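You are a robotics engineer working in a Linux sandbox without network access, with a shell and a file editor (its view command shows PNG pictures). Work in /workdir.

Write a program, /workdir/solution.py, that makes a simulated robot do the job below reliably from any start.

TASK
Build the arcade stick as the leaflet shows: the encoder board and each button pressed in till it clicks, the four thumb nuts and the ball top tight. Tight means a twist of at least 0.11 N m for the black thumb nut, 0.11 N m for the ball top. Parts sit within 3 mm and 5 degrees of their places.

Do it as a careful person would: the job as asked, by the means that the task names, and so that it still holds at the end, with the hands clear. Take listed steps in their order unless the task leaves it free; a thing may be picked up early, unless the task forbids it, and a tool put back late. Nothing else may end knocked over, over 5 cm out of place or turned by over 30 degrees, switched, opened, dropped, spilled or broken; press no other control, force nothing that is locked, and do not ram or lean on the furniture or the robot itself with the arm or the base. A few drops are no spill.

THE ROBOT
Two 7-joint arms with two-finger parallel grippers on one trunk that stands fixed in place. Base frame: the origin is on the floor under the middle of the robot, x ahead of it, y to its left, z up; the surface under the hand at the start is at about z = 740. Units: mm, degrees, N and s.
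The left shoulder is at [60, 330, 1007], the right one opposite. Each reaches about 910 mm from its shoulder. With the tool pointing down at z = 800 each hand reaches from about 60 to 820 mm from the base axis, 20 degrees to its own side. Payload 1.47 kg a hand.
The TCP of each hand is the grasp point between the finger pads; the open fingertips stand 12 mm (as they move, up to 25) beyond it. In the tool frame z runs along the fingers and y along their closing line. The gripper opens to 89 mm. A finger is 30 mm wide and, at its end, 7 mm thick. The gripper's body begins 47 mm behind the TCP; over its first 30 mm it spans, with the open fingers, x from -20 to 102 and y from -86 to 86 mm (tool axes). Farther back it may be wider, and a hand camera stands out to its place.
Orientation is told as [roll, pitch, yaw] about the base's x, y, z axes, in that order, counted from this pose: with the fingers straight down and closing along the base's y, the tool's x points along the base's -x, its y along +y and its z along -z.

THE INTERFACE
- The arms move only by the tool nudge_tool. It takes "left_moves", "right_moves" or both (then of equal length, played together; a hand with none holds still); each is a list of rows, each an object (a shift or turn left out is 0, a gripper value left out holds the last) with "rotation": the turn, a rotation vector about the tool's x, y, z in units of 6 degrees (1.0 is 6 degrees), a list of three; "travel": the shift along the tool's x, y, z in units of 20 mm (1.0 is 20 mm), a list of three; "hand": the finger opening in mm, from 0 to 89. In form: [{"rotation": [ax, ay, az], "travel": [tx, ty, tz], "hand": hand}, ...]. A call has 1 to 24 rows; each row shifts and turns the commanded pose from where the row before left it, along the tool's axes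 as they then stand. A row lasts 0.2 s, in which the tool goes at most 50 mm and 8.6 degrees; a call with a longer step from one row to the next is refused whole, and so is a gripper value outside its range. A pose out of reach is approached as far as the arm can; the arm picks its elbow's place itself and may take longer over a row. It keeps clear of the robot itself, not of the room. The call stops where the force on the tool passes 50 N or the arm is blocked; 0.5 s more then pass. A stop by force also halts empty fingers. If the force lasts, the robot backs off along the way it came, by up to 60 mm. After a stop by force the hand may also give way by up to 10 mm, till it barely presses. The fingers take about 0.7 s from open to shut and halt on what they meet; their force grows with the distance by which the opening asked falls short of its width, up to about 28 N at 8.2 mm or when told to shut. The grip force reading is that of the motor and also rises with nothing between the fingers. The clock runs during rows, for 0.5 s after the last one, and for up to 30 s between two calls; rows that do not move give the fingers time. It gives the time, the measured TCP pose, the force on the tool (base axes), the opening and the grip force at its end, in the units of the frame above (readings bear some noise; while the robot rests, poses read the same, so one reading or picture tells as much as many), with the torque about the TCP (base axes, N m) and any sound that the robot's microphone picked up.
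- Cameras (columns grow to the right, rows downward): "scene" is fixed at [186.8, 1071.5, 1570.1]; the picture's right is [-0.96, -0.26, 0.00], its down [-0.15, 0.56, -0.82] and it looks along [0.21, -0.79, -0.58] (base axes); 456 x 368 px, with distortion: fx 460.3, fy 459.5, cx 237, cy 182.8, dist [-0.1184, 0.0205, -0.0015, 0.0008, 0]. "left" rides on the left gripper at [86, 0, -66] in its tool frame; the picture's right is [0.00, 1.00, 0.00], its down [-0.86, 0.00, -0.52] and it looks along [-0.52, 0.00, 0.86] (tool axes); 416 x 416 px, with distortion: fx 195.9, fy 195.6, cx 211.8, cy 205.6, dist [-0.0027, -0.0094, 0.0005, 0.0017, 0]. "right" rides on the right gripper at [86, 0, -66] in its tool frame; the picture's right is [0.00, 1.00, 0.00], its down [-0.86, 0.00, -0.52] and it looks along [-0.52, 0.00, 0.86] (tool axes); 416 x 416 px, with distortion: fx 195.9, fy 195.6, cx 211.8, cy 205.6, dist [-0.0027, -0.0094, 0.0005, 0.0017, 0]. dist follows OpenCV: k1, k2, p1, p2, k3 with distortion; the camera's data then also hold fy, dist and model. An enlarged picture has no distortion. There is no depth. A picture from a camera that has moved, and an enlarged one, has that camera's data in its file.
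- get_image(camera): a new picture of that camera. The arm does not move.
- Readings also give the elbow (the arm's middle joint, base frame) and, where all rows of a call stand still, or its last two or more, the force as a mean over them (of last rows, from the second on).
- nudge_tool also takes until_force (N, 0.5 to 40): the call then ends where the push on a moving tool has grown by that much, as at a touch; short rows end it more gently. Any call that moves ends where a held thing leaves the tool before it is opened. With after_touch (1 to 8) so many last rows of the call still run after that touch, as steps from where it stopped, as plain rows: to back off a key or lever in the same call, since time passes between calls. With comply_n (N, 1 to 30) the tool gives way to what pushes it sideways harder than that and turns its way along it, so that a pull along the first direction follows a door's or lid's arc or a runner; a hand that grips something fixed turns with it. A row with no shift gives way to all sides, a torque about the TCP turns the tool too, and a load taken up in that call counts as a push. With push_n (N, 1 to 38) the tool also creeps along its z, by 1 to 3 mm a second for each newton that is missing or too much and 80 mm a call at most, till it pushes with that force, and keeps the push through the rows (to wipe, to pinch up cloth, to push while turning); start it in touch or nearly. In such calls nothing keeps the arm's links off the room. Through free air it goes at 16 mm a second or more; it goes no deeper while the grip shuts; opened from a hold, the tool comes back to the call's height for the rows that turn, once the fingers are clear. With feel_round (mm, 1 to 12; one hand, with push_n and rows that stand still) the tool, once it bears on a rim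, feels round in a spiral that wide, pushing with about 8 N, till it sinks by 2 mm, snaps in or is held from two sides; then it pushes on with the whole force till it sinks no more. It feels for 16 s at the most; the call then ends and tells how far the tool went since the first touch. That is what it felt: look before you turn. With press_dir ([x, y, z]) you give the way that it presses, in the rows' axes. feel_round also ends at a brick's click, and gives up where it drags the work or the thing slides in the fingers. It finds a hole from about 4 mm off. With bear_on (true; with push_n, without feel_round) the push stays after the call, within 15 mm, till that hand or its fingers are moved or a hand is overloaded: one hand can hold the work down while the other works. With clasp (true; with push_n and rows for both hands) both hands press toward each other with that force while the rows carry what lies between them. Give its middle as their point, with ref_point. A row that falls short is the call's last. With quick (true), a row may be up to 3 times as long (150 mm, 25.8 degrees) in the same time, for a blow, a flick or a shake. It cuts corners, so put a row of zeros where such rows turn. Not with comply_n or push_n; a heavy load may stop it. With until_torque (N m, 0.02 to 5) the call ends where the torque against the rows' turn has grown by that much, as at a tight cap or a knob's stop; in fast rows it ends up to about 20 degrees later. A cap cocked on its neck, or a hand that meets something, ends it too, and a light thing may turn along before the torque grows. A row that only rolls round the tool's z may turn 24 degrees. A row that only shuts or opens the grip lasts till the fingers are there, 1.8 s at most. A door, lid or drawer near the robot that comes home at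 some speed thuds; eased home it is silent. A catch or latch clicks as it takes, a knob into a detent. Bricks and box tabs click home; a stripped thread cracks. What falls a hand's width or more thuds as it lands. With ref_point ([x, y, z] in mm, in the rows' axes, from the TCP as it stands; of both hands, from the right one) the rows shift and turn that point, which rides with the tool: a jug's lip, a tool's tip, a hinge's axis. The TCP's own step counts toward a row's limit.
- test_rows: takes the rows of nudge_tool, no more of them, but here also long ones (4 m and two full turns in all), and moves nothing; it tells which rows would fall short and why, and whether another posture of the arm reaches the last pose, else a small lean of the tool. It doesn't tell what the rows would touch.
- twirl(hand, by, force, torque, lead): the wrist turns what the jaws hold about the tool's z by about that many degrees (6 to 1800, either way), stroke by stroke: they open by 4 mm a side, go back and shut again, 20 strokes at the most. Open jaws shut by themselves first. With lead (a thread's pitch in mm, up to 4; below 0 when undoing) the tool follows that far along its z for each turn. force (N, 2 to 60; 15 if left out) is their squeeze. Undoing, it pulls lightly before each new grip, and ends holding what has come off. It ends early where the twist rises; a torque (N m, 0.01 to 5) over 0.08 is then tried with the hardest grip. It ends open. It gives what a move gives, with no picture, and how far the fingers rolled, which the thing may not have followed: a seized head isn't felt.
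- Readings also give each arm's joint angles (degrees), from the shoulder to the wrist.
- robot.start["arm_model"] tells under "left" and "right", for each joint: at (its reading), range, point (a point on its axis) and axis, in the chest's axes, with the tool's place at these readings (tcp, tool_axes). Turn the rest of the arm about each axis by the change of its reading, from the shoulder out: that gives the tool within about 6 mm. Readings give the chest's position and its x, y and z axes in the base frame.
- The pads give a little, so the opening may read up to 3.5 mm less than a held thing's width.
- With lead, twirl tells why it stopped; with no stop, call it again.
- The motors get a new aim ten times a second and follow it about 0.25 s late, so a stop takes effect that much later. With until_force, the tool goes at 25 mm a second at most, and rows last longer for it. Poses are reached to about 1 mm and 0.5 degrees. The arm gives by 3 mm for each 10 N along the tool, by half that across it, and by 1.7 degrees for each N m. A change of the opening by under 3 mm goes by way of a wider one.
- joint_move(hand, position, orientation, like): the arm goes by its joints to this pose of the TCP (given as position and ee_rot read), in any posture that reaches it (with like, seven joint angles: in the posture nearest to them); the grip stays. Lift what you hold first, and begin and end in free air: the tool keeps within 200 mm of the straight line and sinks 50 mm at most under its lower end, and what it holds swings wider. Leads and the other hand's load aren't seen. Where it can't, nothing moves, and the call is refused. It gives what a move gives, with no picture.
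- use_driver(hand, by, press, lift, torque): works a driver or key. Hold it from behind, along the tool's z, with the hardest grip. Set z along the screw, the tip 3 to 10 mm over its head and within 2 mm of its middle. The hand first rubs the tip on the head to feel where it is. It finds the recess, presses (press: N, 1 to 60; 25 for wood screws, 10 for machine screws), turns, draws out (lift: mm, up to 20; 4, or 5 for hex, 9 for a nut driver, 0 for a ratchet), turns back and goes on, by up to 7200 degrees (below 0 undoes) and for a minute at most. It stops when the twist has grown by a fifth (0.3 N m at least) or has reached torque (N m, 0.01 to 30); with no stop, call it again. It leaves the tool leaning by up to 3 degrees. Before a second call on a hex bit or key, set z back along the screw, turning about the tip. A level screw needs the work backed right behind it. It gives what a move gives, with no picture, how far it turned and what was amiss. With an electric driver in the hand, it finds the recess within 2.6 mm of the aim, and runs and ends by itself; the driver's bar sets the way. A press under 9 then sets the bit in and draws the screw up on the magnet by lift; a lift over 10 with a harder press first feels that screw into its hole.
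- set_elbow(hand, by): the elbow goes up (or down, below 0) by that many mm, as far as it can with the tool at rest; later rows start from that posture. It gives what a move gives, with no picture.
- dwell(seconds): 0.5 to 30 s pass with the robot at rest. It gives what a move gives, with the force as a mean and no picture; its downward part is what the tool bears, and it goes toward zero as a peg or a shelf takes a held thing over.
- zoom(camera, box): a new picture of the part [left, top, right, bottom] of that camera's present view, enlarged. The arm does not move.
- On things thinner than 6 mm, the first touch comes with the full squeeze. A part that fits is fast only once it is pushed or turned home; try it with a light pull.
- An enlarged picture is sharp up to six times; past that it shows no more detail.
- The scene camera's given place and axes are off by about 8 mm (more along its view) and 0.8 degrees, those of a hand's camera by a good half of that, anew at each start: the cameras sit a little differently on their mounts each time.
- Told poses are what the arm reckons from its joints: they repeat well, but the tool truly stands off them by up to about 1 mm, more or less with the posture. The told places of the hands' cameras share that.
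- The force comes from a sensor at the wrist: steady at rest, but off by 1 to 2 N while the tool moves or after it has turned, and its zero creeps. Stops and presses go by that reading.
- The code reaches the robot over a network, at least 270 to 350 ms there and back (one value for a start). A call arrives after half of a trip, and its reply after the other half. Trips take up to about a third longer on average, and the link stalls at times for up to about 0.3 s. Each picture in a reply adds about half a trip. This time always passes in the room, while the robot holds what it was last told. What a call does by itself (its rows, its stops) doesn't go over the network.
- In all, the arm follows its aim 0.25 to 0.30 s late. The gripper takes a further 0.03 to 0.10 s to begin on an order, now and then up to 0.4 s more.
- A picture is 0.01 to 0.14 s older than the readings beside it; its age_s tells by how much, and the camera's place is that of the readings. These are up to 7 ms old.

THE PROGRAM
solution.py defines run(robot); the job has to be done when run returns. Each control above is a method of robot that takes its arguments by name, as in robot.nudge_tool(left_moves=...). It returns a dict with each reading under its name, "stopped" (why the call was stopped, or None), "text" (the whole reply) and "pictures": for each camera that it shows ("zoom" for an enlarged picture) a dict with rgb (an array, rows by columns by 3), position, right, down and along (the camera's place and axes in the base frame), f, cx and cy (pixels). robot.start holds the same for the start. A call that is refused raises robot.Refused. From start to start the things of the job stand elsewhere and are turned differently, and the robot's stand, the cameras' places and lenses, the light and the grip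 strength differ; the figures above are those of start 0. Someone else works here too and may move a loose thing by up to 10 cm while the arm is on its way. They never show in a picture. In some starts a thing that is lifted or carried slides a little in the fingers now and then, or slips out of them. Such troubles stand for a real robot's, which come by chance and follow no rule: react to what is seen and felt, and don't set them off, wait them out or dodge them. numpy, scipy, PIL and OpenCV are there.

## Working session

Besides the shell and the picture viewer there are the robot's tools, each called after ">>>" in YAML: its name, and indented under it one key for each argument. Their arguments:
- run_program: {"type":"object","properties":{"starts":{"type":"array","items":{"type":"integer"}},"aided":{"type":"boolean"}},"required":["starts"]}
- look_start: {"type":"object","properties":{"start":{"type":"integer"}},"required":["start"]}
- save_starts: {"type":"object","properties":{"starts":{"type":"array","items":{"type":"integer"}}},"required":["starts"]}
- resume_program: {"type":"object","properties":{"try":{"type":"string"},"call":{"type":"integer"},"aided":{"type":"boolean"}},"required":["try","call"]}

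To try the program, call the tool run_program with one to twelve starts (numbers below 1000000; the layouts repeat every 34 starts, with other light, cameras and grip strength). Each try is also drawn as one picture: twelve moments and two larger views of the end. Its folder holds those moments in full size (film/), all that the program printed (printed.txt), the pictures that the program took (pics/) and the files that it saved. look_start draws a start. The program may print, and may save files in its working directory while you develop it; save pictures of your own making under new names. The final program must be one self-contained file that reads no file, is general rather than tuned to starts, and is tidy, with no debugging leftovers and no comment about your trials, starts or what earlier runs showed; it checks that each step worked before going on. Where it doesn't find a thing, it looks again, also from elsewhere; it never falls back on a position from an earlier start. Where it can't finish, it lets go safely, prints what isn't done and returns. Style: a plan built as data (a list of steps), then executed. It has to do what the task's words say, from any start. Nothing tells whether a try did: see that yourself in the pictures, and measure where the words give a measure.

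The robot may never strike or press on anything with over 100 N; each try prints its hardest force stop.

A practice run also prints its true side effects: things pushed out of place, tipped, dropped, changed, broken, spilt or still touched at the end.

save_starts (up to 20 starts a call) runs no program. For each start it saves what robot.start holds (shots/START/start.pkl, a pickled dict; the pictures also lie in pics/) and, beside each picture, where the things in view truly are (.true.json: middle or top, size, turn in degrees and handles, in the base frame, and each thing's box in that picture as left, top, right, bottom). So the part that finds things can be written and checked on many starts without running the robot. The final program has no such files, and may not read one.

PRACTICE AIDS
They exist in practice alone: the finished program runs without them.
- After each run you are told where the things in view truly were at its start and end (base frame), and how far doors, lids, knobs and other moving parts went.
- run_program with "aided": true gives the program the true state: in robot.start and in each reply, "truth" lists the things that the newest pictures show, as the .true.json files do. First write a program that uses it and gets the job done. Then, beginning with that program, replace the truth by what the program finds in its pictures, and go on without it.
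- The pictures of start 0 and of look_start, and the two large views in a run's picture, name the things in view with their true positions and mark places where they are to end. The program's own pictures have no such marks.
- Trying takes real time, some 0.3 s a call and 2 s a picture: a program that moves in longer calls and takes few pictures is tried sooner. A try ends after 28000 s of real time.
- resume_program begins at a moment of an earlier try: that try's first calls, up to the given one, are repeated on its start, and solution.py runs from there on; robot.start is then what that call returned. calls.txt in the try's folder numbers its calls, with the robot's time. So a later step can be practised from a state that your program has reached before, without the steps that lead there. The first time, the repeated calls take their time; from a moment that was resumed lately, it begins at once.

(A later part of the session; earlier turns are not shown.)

```bash
cd /workdir; ls; wc -l src/*; cat build.sh
```

```text
__pycache__
build.sh
dbg.py
dev.py
ds.py
mont.py
my
pics
runs
shots
solution.py
src
start0
sub.py
v.py
x1.py
x2.py
x_clasp.py
x_data.py
x_flip.py
x_hand.py
x_rest.py
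xbase.py
xlib.py
   11 src/00_head.py
   20 src/05_kit.py
  124 src/10_geom.py
   16 src/12_block.py
  110 src/15_kinds.py
   92 src/20_view.py
   66 src/25_find.py
  194 src/30_know.py
  206 src/40_arm.py
  136 src/45_room.py
  124 src/50_grasp.py
  194 src/60_finder.py
  164 src/65_handler.py
  198 src/70_builder.py
   92 src/80_plan.py
 1747 total
#!/bin/bash
# usage: build.sh [extra files]  -> solution.py
cd /workdir; cat src/[0-9]*.py "$@" > solution.py; python3 -m py_compile solution.py
```

```bash
cd /workdir; cat src/00_head.py src/05_kit.py src/10_geom.py src/12_block.py src/15_kinds.py
```

```text
"""Builds the arcade stick kit with the two-armed robot."""
import copy
import itertools
import re
from dataclasses import dataclass, field, replace
from functools import cache, cached_property

import cv2
import numpy as np
from scipy.optimize import least_squares
from scipy.spatial.transform import Rotation

# ---------------------------------------------------------------- the kit (mm)
# The case's frame lies in the middle of its rim, with y toward the lever's end.

CASE_HALF = (85.0, 130.0)
FLOOR, MAT, TABLE, DECK = -51.0, -55.0, -66.0, 3.0     # levels in the case's frame; the deck is the fitted panel
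SHAFT = (-4, 78)
STUDS = ((-73, 118), (73, -118), (-73, -118), (73, 118))
LARGE_HOLES = {"blue": ((-39, 14), (0, 14)), "red": ((-25, -23), (14, -23)),
               "yellow": ((-25, -60), (14, -60)), "green": ((-31, -97), (8, -97))}
SMALL_HOLES = ((62, 62), (62, 28))

# The kit's work mat and what stands on it and round it, in the frame of the case as it is set out.
MAT_EXTENT = ((-194, 144), (-408, 408))
TABLE_EXTENT = ((-242, 320), (-520, 440))
LEAFLET_SPAN, TRAY_EDGE, BASKET_EDGE = (-200, 300), -468, 435
STANDS = ([((-149, -145), (y - 2, y + 2), MAT + 8) for y in (149, 101, 53, 5)]
          + [((-151, -143), (-52, -44), MAT + 12), ((-112, -106), (-348, -342), MAT + 12),
             ((89, 118), (-359, -302), MAT + 12), ((-159, -135), (-122, -98), MAT + 12),
             ((71, 87), (222, 358), MAT + 22), ((-137, -121), (222, 358), MAT + 22)])

# ---------------------------------------------------------------- geometry

X, Y, Z = np.eye(3)
TOOL_DOWN = np.diag([-1.0, 1.0, -1.0])


def vec(*values):
    return np.array(values, float)


def norm(v):
    return np.sqrt(np.einsum("...i,...i", v, v))


def unit(v):
    return v / np.maximum(norm(v), 1e-9)[..., None]


def turn(rotvec):
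    """Rotation matrix of a rotation vector in degrees."""
    return cv2.Rodrigues(np.radians(np.asarray(rotvec, float)))[0]


def turn_of(matrix):
    return Rotation.from_matrix(matrix).as_rotvec(degrees=True)


def angle(a, b):
    return np.degrees(np.arccos(np.clip(unit(a) @ unit(b), -1, 1)))


def swing(a, b):
    """The least rotation that takes the direction a to b."""
    axis = np.cross(a, b)
    if norm(axis) < 1e-6:
        axis = np.cross(a, Y if abs(unit(a)[1]) < 0.9 else X)
    return turn(unit(axis) * angle(a, b))


def heading(v):
    return np.degrees(np.arctan2(v[1], v[0]))


def wrap(degrees, period=360):
    return (degrees + period / 2) % period - period / 2


def down(yaw, lean=0.0):
    """Tool axes with the fingers down; a lean above 0 lifts the camera's side."""
    return turn(Z * yaw) @ TOOL_DOWN @ turn(Y * lean)


@dataclass(eq=False)
class Pose:
    p: np.ndarray
    R: np.ndarray = field(default_factory=lambda: np.eye(3))

    def __call__(self, points):
        return np.asarray(points, float) @ self.R.T + self.p

    def __matmul__(self, other):
        return Pose(self(other.p), self.R @ other.R)

    def __add__(self, shift):
        return Pose(self.p + shift, self.R)

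    @property
    def inv(self):
        return Pose(-self.R.T @ self.p, self.R.T)

    @property
    def axis(self):
        return self.R[:, 2]

    @property
    def yaw(self):
        return wrap(heading(self.R[:, 1]) - 90)

    def turn_to(self, other):
        return norm(turn_of(other.R @ self.R.T))

    def varied(self, change):
        """Shifted by change[:3] and turned about its own origin by change[3:]."""
        return Pose(self.p + change[:3], turn(change[3:]) @ self.R)

    def turned(self, rotation, pivot):
        return Pose(pivot + rotation @ (self.p - pivot), rotation @ self.R)


def between(start, end, step, turn_step, least=1):
    """Evenly spaced poses after start, up to end."""
    change = np.r_[end.p - start.p, turn_of(end.R @ start.R.T)]
    count = int(np.ceil(max(1, least, norm(change[:3]) / step, norm(change[3:]) / turn_step)))
    return [start.varied(change * k / count) for k in range(1, count + 1)]


def circle(x, y, z, radius, bright, count=40):
    """Edge samples (point, tangent, polarity); bright is 1 outside, -1 inside, 0 either."""
    a = np.arange(count) * 2 * np.pi / count
    c, s, one = np.cos(a), np.sin(a), np.ones(count)
    return np.column_stack([x + radius * c, y + radius * s, z * one, -s, c, 0 * one, bright * one])


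def line(start, end, count):
    """Edge samples of a straight edge of either polarity."""
    shares = (np.arange(count)[:, None] + 0.5) / max(count, 1)
    return np.column_stack([start + (end - start) * shares, np.tile(unit(end - start), (count, 1)), 0 * shares])


def corners(half_x, half_y, z=0.0):
    return vec([half_x, half_y, z], [-half_x, half_y, z], [-half_x, -half_y, z], [half_x, -half_y, z])


def rectangle(x, y, z, half_x, half_y, bright, count=20, trim=2.0):
    """Edge samples of a level rectangle, as for a circle, without its corners."""
    ends = corners(half_x, half_y) + [x, y, z]
    return np.array([[*(a + unit(b - a) * s), *unit(b - a), bright]
                     for a, b in zip(ends, np.roll(ends, -1, 0))
                     for s in np.linspace(trim, norm(b - a) - trim, count)])


def placed(edges, pose):
    return np.column_stack([pose(edges[:, :3]), edges[:, 3:6] @ pose.R.T, edges[:, 6:]])


@dataclass(eq=False)
class Block:
    """An obstacle that stands on the table: a rounded box up to the height of its pose."""
    pose: Pose
    half: tuple = (0.0, 0.0)
    radius: float = 0.0

    def aside(self, points):
        beyond = np.abs((points - self.pose.p) @ self.pose.R[:, :2]) - self.half
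        return norm(np.maximum(beyond, 0)) + np.minimum(beyond.max(-1), 0) - self.radius

    def distance(self, points):
        aside, above = self.aside(points), points[..., 2] - self.pose.p[2]
        return np.where((aside > 0) & (above > 0), np.hypot(aside, above), np.maximum(aside, above))


# ---------------------------------------------------------------- the parts

@dataclass(eq=False)
class Kind:
    """A part's shape about its middle, with the case's axes as it is fitted."""
    name: str
    size: tuple
    marks: np.ndarray       # edge samples, beside the outline of a round part
    profile: tuple = ()     # (radius, z) of a round part, from its foot up
    tilts: tuple = (0,)     # how it may lie, turned about its y
    symmetry: int = 0       # the turn after which it looks the same, if it is not round
    grip_z: tuple = ()      # the best and the highest place for the fingertips
    waist: float = 1.0      # where the fingertips of two hands meet when it is handed over
    leans: bool = False     # it rests at any slant
    colours: tuple = ()     # what its colour may be taken for

    def width(self, end):
        """Its width between fingers that hold its top (end 1) or its foot (end -1)."""
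        return max((2 * radius for radius, z in self.profile if (z - self.waist) * end > 0), default=self.size[0])

    @cached_property
    def hull(self):
        if self.profile:
            return np.vstack([circle(0, 0, z, radius, 0, 24)[:, :3] for radius, z in self.profile])
        return np.vstack([corners(self.size[0] / 2, self.size[1] / 2, s * self.size[2] / 2) for s in (-1, 1)])

    @cached_property
    def rests(self):
        """The poses in which it can rest on a level at height 0."""
        poses = []
        for tilt in self.tilts:
            yaws = range(0, self.symmetry, 4) if self.symmetry else range(0, 360, 15) if tilt % 180 else [0]
            for yaw in yaws:
                axes = turn(Z * yaw) @ turn(Y * tilt)
                poses.append(Pose(-Z * (self.hull @ axes[2]).min(), axes))
        return poses

    def edges(self, view, pose):
        """Its edge samples that the view can see, in its own frame."""
        if not self.profile:
            return self.marks
        eye = pose.inv(view.pose.p)
        return placed(self.outline(round(angle(eye, Z)), 1.2 ** round(np.log(norm(eye)) / np.log(1.2))),
                      Pose(np.zeros(3), turn(Z * heading(eye))))

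    @cache
    def outline(self, slant, distance):
        """The edge samples of a round part, as seen from that many degrees off its axis toward x."""
        eye = turn(Y * slant) @ Z * distance
        if self is BALL:
            radius = self.size[0] / 2
            return placed(circle(0, 0, 0, radius / np.sqrt(1 - (radius / norm(eye)) ** 2), 0, 60),
                          Pose(np.zeros(3), swing(Z, eye)))
        outline = [circle(0, 0, z, radius, 0, 36) for radius, z in self.profile]
        for (r0, z0), (r1, z1) in zip(self.profile, self.profile[1:]):
            cosine = (r0 + (r1 - r0) * (eye[2] - z0) / max(z1 - z0, 1e-3)) / max(norm(eye[:2]), 1e-3)
            for side in (-1, 1) if abs(cosine) < 1 else ():
                out = turn(Z * (heading(eye) + side * np.degrees(np.arccos(cosine))))[:, 0]
                outline.append(line(out * r0 + Z * z0, out * r1 + Z * z1, int(12 * (z1 - z0) / self.size[0])))
        outline = np.vstack(outline)
        return np.vstack([outline[self.in_the_open(outline, eye, 1)], self.marks[self.in_the_open(self.marks, eye, -0.03)]])

    def in_the_open(self, edges, eye, until):
        """Whether the sight line to each sample misses the body, up to until times its size beyond it."""
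        steps = np.linspace(-1, until, 70)[:, None, None] * max(self.size)
        points = edges[:, :3] + unit(edges[:, :3] - eye) * steps
        radii, heights = np.transpose(self.profile)
        return (norm(points[..., :2]) > np.interp(points[..., 2], heights, radii, 0, 0) - 0.15).all(0)


def rings(*circles):
    return np.vstack([circle(0, 0, z, radius, 0, count) for radius, z, count in circles])


def button(name, radius, colours):
    profile = ((radius - 2.6, -13), (radius - 0.2, -8), (radius - 0.2, 5.3), (radius + 1.6, 5.4),
               (radius + 1.6, 8.2), (radius - 2.4, 8.3), (radius - 2.4, 12), (radius - 9, 13))
    return Kind(name, (2 * radius + 3, 2 * radius + 3, 26), rings((radius - 2.2, 9, 32), (radius - 2.6, -13, 32)),
                profile, (0, 82, 180), grip_z=(4, 6), colours=colours)


LARGE = button("large button", 15, tuple(LARGE_HOLES))
SMALL = button("small button", 12, ("white", "gray"))
NUT = Kind("thumb nut", (16, 16, 14), rings((2.2, 7, 12), (7.3, 7, 16), (2.2, -7, 12), (4.6, -7, 16)),
           ((4.6, -7), (4.6, -2.6), (7.9, -2.5), (7.9, 6.4), (7.3, 7)), (0, 90, 180),
           grip_z=(-3, 1), waist=1.9, colours=("black", "gray"))
SLEEVE = Kind("shaft sleeve", (14, 14, 33), rings((5, 16.5, 20), (5, -16.5, 20)), ((7, -16.5), (7, 16.5)),
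              (0, 90), grip_z=(4, 9), colours=("black", "gray"))
WASHER = Kind("dust washer", (42, 42, 2), rings((7.6, 1, 14)), ((21, -1), (21, 1)), grip_z=(-3.5, -0.6), waist=0)
BALL = Kind("ball top", (34.7, 34.7, 34.7), rings((17.3, 0, 40)),
            tuple((17.3 * np.cos(a), 17.3 * np.sin(a)) for a in np.linspace(-1.5, 1.5, 7)),
            grip_z=(-9, -4), waist=-1, colours=("red",))
LEVER = Kind("lever unit", (52, 52, 92),
             np.vstack([rectangle(0, 0, 2, 26, 26, 0, 16)] + [circle(*c, 2.6, 0, 8) for c in corners(20, 20, 2.5)]),
             symmetry=90, grip_z=(-12, -6))
BOARD = Kind("encoder board", (44, 88, 17),
             np.vstack([rectangle(0, 0, -0.8, 7, 7, 0, 6, 1)]
                       + [line(vec(-13, y, -1.8), vec(13, y, -1.8), 8) for y in (-44, 44)]
                       + [line(vec(x, -38, 8.5), vec(x, 38, 8.5), 16) for x in (-22, -15, 15, 22)]
                       + [line(vec(x - 3.5, y, 8.5), vec(x + 3.5, y, 8.5), 4) for x, y, _ in corners(18.5, 38)]),
             tilts=(0, -14, 14), symmetry=180, grip_z=(-0.5, 4), leans=True)
OUTLINE = Kind("case", (170, 260, 0), rectangle(0, 0, 0, *CASE_HALF, 0, 40, 12), symmetry=180)
LEVER_SEAT = Kind("lever's seat", (60, 60, 0), rectangle(*SHAFT, -33, 30, 30, 0), symmetry=360)
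PANEL = Kind("button panel", (170, 260, 3),
             np.vstack([rectangle(0, 0, 1.5, *CASE_HALF, 0, 20, 12), circle(*SHAFT, 1.5, 11.7, 0, 20)]
                       + [circle(*hole, 1.5, 15, 0, 12) for holes in LARGE_HOLES.values() for hole in holes]
                       + [circle(*hole, 1.5, 12, 0, 20) for hole in SMALL_HOLES]), symmetry=360)
SINGLE_LEVELS = {PANEL: (MAT + 22, MAT + 4), LEVER: (MAT, TABLE), BOARD: (MAT + 3,), WASHER: (MAT + 12.5, MAT - 4, DECK)}
```

```bash
cd /workdir; cat src/20_view.py src/25_find.py src/30_know.py
```

```text
# ---------------------------------------------------------------- pictures

CAMERA = Pose(vec(86.4, 0, -66), vec([0, -0.8559, -0.5171], [1, 0, 0], [0, -0.5171, 0.8559]))


def sample(image, uv):
    """Image values at pixel places of any shape (..., 2)."""
    flat = uv.reshape(-1, uv.shape[-2], 2).astype(np.float32)
    out = cv2.remap(image, flat, None, cv2.INTER_LINEAR, borderMode=cv2.BORDER_REPLICATE)
    return out.reshape(uv.shape[:-1] + image.shape[2:])


class View:
    """An undistorted picture with its camera's pose."""

    def __init__(self, picture, tool, mount):
        self.rgb = cv2.GaussianBlur(np.asarray(picture["rgb"], np.float32), (0, 0), 0.7)
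        self.gray = self.rgb.mean(axis=2)
        self.size = vec(*self.gray.shape[::-1])
        self.told_f, self.centre = picture["f"], vec(picture["cx"], picture["cy"])
        self.tool = tool
        self.set_mount(mount)

    def set_mount(self, mount):
        self.pose = self.tool @ CAMERA.varied(mount[:6])
        self.f = self.told_f * (1 + mount[6] / 100)

    def project(self, points):
        local = (points - self.pose.p) @ self.pose.R
        return local[..., :2] / np.maximum(local[..., 2:], 1.0) * self.f + self.centre

    def ray(self, uv):
        xy = (np.asarray(uv, float) - self.centre) / self.f
        return unit(np.concatenate([xy, np.ones_like(xy[..., :1])], -1) @ self.pose.R.T)

    def on_level(self, uv, z):
        ray = self.ray(uv)
        return self.pose.p + ray * (z - self.pose.p[2]) / ray[..., 2:]

    def scale(self, point):
        """Pixels to a mm at that point."""
        return self.f / max((point - self.pose.p) @ self.pose.axis, 1.0)

    def inside(self, uv, margin=2):
        return ((uv > margin) & (uv < self.size - 1 - margin)).all(-1)

    def trace(self, edges):
        """Where edge samples lie in the picture, and their normals there."""
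        uv = self.project(edges[:, :3])
        along = unit(self.project(edges[:, :3] + 0.1 * edges[:, 3:6]) - uv)
        return uv, np.column_stack([-along[:, 1], along[:, 0]])

    @cached_property
    def tones(self):
        """The picture with its shadows brightened."""
        return 16 * np.sqrt(self.rgb + 4)

    @cached_property
    def grain(self):
        return edge_grain(self.tones)


def doubled(normal):
    """A direction with its angle doubled, so that it equals its opposite."""
    return np.stack([normal[..., 0] ** 2 - normal[..., 1] ** 2, 2 * normal[..., 0] * normal[..., 1]], -1)


def edge_grain(image):
    """The doubled direction of the edges at each pixel, nearly of length 1 where they stand out of the noise."""
    slope = np.stack(np.gradient(image, axis=(1, 0)), -1)
    strength = cv2.GaussianBlur((slope ** 2).sum((2, 3)), (0, 0), 0.8)
    return cv2.GaussianBlur(doubled(slope).sum(2), (0, 0), 0.8) / (strength + 6 * np.median(strength) + 20)[..., None]


def match_edges(view, edges, reach, image=None, least=2.0):
    """Seeks each edge sample within reach pixels: its place, its normal, and if it is seen.

    In a given gray image the edges' polarity counts; else any change of colour does.
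    """
    uv, normal = view.trace(edges)
    steps = np.arange(-round(reach * 2) - 2, round(reach * 2) + 3) / 2
    profile = sample(view.tones if image is None else image, uv[:, None] + normal[:, None] * steps[:, None])
    slope = profile[:, 2:] - profile[:, :-2]
    slope = norm(slope) if image is None else slope * edges[:, 6:7]
    before, here, after, steps = slope[:, :-2], slope[:, 1:-1], slope[:, 2:], steps[2:-2]
    merit = np.where((here >= before) & (here > after), here, 0) * (1 - 0.5 * (steps / (reach + 0.5)) ** 2)
    rows, best = np.arange(len(uv)), merit.argmax(1)
    a, b, c = before[rows, best], here[rows, best], after[rows, best]
    offset = steps[best] + np.clip(0.25 * (c - a) / np.maximum(2 * b - a - c, 1e-6), -0.5, 0.5)
    return uv + normal * offset[:, None], normal, (merit[rows, best] > least) & view.inside(uv)


# ---------------------------------------------------------------- the case

RIM = rectangle(0, 0, -1, *CASE_HALF, 1, 50, 12)
MAT_TINT = np.float32([-2.5, 1.5, 1.5])


def ground_of(view, z, pitch, border=20):
    """A level grid over what the view shows at height z."""
    ends = view.on_level((corners(1, 1)[:, :2] + 1) * view.size / 2, z)
    low, high = np.maximum(ends.min(0), view.pose.p - 420) - border, np.minimum(ends.max(0), view.pose.p + 420) + border
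    return np.dstack(np.meshgrid(np.arange(low[0], high[0], pitch), np.arange(low[1], high[1], pitch), [z], indexing="ij"))


def faces_camera(view, edges, up=Z):
    """Whether the upright wall under each edge sample is turned toward the camera."""
    return ((view.pose.p - edges[:, :3]) * np.cross(edges[:, 3:6], up)).sum(1) > -2


def search_level(view, edges, z, yaws, pitch, image=None):
    """The level pose at height z at which the edge samples match the picture best, and its score."""
    half = int(norm(edges[:, :2]).max() / pitch) + 2
    grid = ground_of(view, z, pitch, half * pitch)
    uv = view.project(grid)
    if image is None:
        slope = -edge_grain(sample(view.tones, uv)) * [1, -1]
    else:
        slope = np.dstack(np.gradient(cv2.GaussianBlur(sample(image, uv), (0, 0), 1.0)))
        slope /= norm(slope)[..., None] + 3
    slope, best = np.float32(slope * view.inside(uv)[..., None]), (None, -1.0)
    for yaw in yaws:
        turned = placed(edges, Pose(np.zeros(3), turn(Z * yaw)))
        normal = np.cross(turned[:, 3:6], Z)[:, :2]
        kernel = np.zeros((2 * half + 1, 2 * half + 1, 2), np.float32)
        cells = np.round(turned[:, :2] / pitch).astype(int) + half
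        np.add.at(kernel, (cells[:, 0], cells[:, 1]), doubled(normal) if image is None else normal * turned[:, 6:7])
        score = cv2.matchTemplate(slope, kernel, cv2.TM_CCORR) / len(edges)
        if score.max() > best[1]:
            row, column = np.unravel_index(score.argmax(), score.shape)
            best = Pose(grid[row + half, column + half], turn(Z * yaw)), score.max()
    return best


def calibrate(views, case):
    """The camera's mount and the case's pose that best explain the rim in all views."""
    def moved(x):
        return case.varied(np.r_[x[7:10], 0, 0, x[10]])

    def misses(x):
        rim = moved(x)(RIM[:, :3])
        out = [x[:7] * [0.05, 0.05, 0.05, 0.5, 0.5, 0.5, 5]]
        for view, (found, normal, seen) in zip(views, matches):
            view.set_mount(x[:7])
            out.append(((view.project(rim) - found) * normal).sum(1)[seen])
        return np.concatenate(out)

    x = np.zeros(11)
    for reach in (16, 10, 5, 2, 2):
        edges, matches = placed(RIM, moved(x)), []
        for view in views:
            view.set_mount(x[:7])
            found, normal, seen = match_edges(view, edges, reach, view.rgb @ MAT_TINT if reach > 2 else view.gray, 4)
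            matches.append((found, normal, seen & ~faces_camera(view, edges)))
        x = least_squares(misses, x, loss="cauchy", f_scale=reach / 3).x
    return x[:7], moved(x), np.mean(np.abs(misses(x)) < 0.7)


# ---------------------------------------------------------------- recognising parts

FREE = np.eye(6)
LEVEL = FREE[[0, 1, 5]]
HUES = {"red": 0, "yellow": 50, "green": 130, "blue": 222}
SURE = 1.0          # the score of a part that has been seen closely
SMALL_PARTS = (LARGE, BALL, SMALL, NUT, SLEEVE)


@dataclass(eq=False)
class Thing:
    kind: Kind
    pose: Pose
    colour: str = ""
    score: float = 0.0

    @property
    def hull(self):
        return self.pose(self.kind.hull)

    @property
    def foot(self):
        return vec(*self.pose.p[:2], self.hull[:, 2].min())

    @property
    def blocks(self):
        top = Pose(vec(*self.pose.p[:2], self.hull[:, 2].max()), turn(Z * self.pose.yaw))
        if self.kind.profile:
            return [Block(top, radius=norm((self.hull - top.p)[:, :2]).max())]
        half = vec(*self.kind.size[:2]) / 2
        if self.kind is LEVER:
            return [Block(top + Z * -43, half), Block(top, radius=5)]
        return [Block(top, half)]

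    def overlaps(self, other):
        return any(a.blocks[0].aside(b.pose.p) < min(b.kind.size[0] / 3, 5) for a, b in ((self, other), (other, self)))


def doubt(thing):
    return -thing.score


def grid_of(*ranges):
    """All combinations of values; a range is 0 or (half its width, its step)."""
    axes = [np.arange(-(r[0] // r[1]), r[0] // r[1] + 1) * r[1] if r else [0.0] for r in ranges]
    return np.stack(np.meshgrid(*axes), -1).reshape(-1, len(ranges))


def best_change(views, thing, changes):
    """The thing after that one of the changes of its pose with which its edges match the views best."""
    turns = Rotation.from_rotvec(changes[:, 3:], degrees=True).as_matrix() if changes[:, 3:].any() else None
    scores = 0
    for view in views:
        edges = placed(thing.kind.edges(view, thing.pose), thing.pose)
        uv, normal = view.trace(edges)
        if turns is None:
            uv = uv + (view.project(thing.pose.p + changes[:, :3]) - view.project(thing.pose.p))[:, None]
        else:
            uv = view.project((edges[:, :3] - thing.pose.p) @ turns.transpose(0, 2, 1) + thing.pose.p + changes[:, None, :3])
        scores = scores + sample(view.grain, uv).reshape(len(uv), -1) @ doubled(normal).ravel() / len(edges)
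    return replace(thing, pose=thing.pose.varied(changes[scores.argmax()]), score=scores.max() / len(views))


def refine(views, thing, freedom, reaches=(1.6, 0.9, 0.6)):
    """Fits the thing's edges to the views along the rows of freedom; the score is the share that is found."""
    pose = thing.pose
    for reach in reaches:
        parts = []
        for view in views:
            edges, scale = placed(thing.kind.edges(view, pose), pose), view.scale(pose.p)
            found, normal, seen = match_edges(view, edges, max(1.5, reach * scale))
            trust = seen * np.clip(4 * (sample(view.grain, found) * doubled(normal)).sum(1) - 0.5, 0, 1)
            points, normal = edges[:, :3], normal / max(1.0, 0.4 * scale)
            moves = freedom[:, None, :3] + np.cross(np.radians(freedom[:, None, 3:]), points - pose.p)
            uv = view.project(points)
            parts.append((((view.project(points + moves) - uv) * normal).sum(2).T, ((found - uv) * normal).sum(1), trust))
        slopes, misses, trust = map(np.concatenate, zip(*parts))
        x = np.zeros(len(freedom))
        for slack in (3 * reach, 2 * reach, reach, reach):
            weighted = slopes.T * trust / (1 + ((misses - slopes @ x) / slack) ** 2)
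            x = np.linalg.solve(weighted @ slopes + 0.02 * np.eye(len(x)), weighted @ misses)
        shares = [np.mean(trust * np.exp(-(misses - slopes @ x) ** 2)) for slopes, misses, trust in parts]
        pose = pose.varied(x @ freedom)
    return replace(thing, pose=pose, score=(np.mean(shares) + np.min(shares)) / 2)


def in_depth(first, second, thing):
    """Finds the height and lean of a thing that fits the first view; the views may disagree a little sideways."""
    ray = unit(thing.pose.p - first.pose.p)
    across = unit(np.cross(ray, thing.pose.p - second.pose.p))
    ways = vec([*ray, 0, 0, 0], [*across, 0, 0, 0], *FREE[3:5])
    if thing.kind.leans:
        thing = best_change([first, second], thing, grid_of((30, 2), 0, (24, 4), (24, 4)) @ ways)
        thing = best_change([first, second], thing, grid_of((3, 1), (3, 1), (3, 1), 0, 0, (3, 1.5)))
        return refine([first, second], thing, FREE, (2.5, 1.6, 0.9, 0.6))
    moved = best_change([second], thing, grid_of((26, 0.7), (2, 0.25), 0, 0) @ ways)
    slack = across * ((moved.pose.p - thing.pose.p) @ across)
    second = copy.copy(second)
    second.pose += -slack
    return refine([first, second], replace(moved, pose=moved.pose + -slack), FREE[[0, 1, 2, 5]])


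def recognise(views, kinds, foot, levels=(), reach=10.0):
    """The best guess at what rests near foot. With two views, guesses that rest on one of the levels go first."""
    first, guesses = views[0], []
    step = np.clip(3 / first.scale(foot), 0.8, 1.4)
    shifts = grid_of((reach, step), (reach, step), 0, 0, 0, 0)
    for kind in kinds:
        rough = sorted((best_change([first], Thing(kind, rest + foot), shifts) for rest in kind.rests), key=doubt)
        for thing in rough[:3] + [t for t in rough[3:] if kind.profile and abs(t.pose.axis[2]) > 0.9]:
            thing = refine([first], thing, FREE if kind.leans and len(views) == 1 else LEVEL, (2, 1))
            if len(views) == 2:
                thing = in_depth(*views, thing)
                rise = min((level - thing.foot[2] for level in levels), key=abs, default=99)
                if abs(rise) < 2.2 and not kind.leans:
                    thing.pose = Pose(first.on_level(first.project(thing.pose.p), thing.pose.p[2] + rise), thing.pose.R)
                elif not kind.leans:
                    thing.score *= 0.7
            guesses.append(thing)
    best = min(guesses, key=doubt)
    return replace(best, colour=colour_at(first, best.pose.p, 0.42 * min(best.kind.size[:2])))


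def colour_at(view, point, radius):
    """Names the colour round a point by its richest pixels, or its tone by what lies about it."""
    uv, scale = view.project(point), view.scale(point)
    disc = np.vstack([circle(0, 0, 0, radius * share, 0, 16)[:, :2] for share in (0.4, 0.6, 0.8, 1)])
    pixels = sample(view.rgb, uv + disc * scale)
    richness = np.ptp(pixels, axis=1) / (pixels.max(1) + 25)
    if np.percentile(richness, 75) > 0.38:
        hue = cv2.cvtColor(pixels[richness >= np.median(richness)].mean(0)[None, None], cv2.COLOR_RGB2HSV)[0, 0, 0]
        return min(HUES, key=lambda name: abs(wrap(hue - HUES[name])))
    around = np.percentile(sample(view.gray, uv + circle(0, 0, 0, radius + 14, 0)[:, :2] * scale), 70)
    return ("black", "gray", "white")[np.searchsorted([0.7, 1.05], np.median(pixels) / around)]


def blobs(view, z):
    """Places at height z where something small differs from its ground."""
    grid = ground_of(view, z, 2.0)
    uv = view.project(grid)
    top = np.uint8(np.minimum(sample(view.tones, uv), 255))
    places = []
    for window, spread in ((31, 4.5), (17, 2.0)):
        odd = np.minimum(norm(np.float32(top) - cv2.medianBlur(top, window)) / 30, 1)
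        odd = cv2.GaussianBlur(odd, (0, 0), spread) * view.inside(uv, 6)
        for place in grid[(odd >= cv2.dilate(odd, np.ones((9, 9)))) & (odd > 0.22 + 0.012 * (31 - window))]:
            if all(norm(place - other) > 9 for other in places):
                places.append(place)
    return places


def lookalikes(colour):
    return [kind for kind in SMALL_PARTS if colour in kind.colours]


def stands_out(view, thing):
    """How far the thing differs from its ground on all sides, and that ground is plain: 0 to 1."""
    middle, ways = view.project(thing.pose.p), circle(0, 0, 0, 1, 0, 24)[:, :2]
    rim = view.project(thing.hull) - middle
    rim = rim[(rim @ ways.T).argmax(0)]
    inner, outer = sample(view.tones, middle + 0.75 * rim), sample(view.tones, middle + rim + 6 * ways * view.scale(thing.pose.p))
    plain = (norm(outer[:, None] - outer) < 30).mean(1).max()
    return np.minimum(norm(inner - outer) / 14, 1).mean() ** 2 * (1 + plain) / 2


def small_thing(view, foot):
    """A guess at what a blob of the view is, by its colour and its edges."""
    thing = recognise([view], lookalikes(colour_at(view, foot + Z * 8, 7)), foot, reach=9)
    if thing.kind in (NUT, SLEEVE):
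        thing.score *= stands_out(view, thing)
    thing.score *= thing.colour in thing.kind.colours
    return thing


def single_thing(view, kind, level):
    """The best match in the view for a part that there is only one of, with its foot at that height."""
    middle = Pose(vec(*view.pose.p[:2], level + kind.size[2] / 2))
    edges, pitch = kind.edges(view, middle), 4.0 if kind is PANEL else 2.0
    pose, _ = search_level(view, edges, middle.p[2] + np.median(edges[:, 2]), range(0, kind.symmetry or 1, 5), pitch)
    return refine([view], Thing(kind, Pose(vec(*pose.p[:2], middle.p[2]), pose.R)), LEVEL, (2 * pitch, 2, 1))


def in_fingers(view, thing):
    """A held thing as its hand's camera sees it; its distance from the camera is taken on trust."""
    ray, closing = unit(thing.pose.p - view.pose.p), view.tool.R[:, 1]
    ways = vec([*np.cross(closing, ray), 0, 0, 0], [*closing, 0, 0, 0], [*ray, 0, 0, 0], [0, 0, 0, *closing])
    ways[3] *= thing.kind is not BALL
    unmoved = refine([view], thing, ways)
    moved = best_change([view], thing, grid_of((12, 0.3), 0, (6, 3), 0) @ ways)
    moved = refine([view], best_change([view], moved, grid_of((3, 0.3), 0, (4, 2), (24, 3)) @ ways), ways)
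    seen = moved if moved.score > unmoved.score + 0.05 else unmoved
    return replace(seen, pose=seen.pose + ray * ((thing.pose.p - seen.pose.p) @ ray))
```

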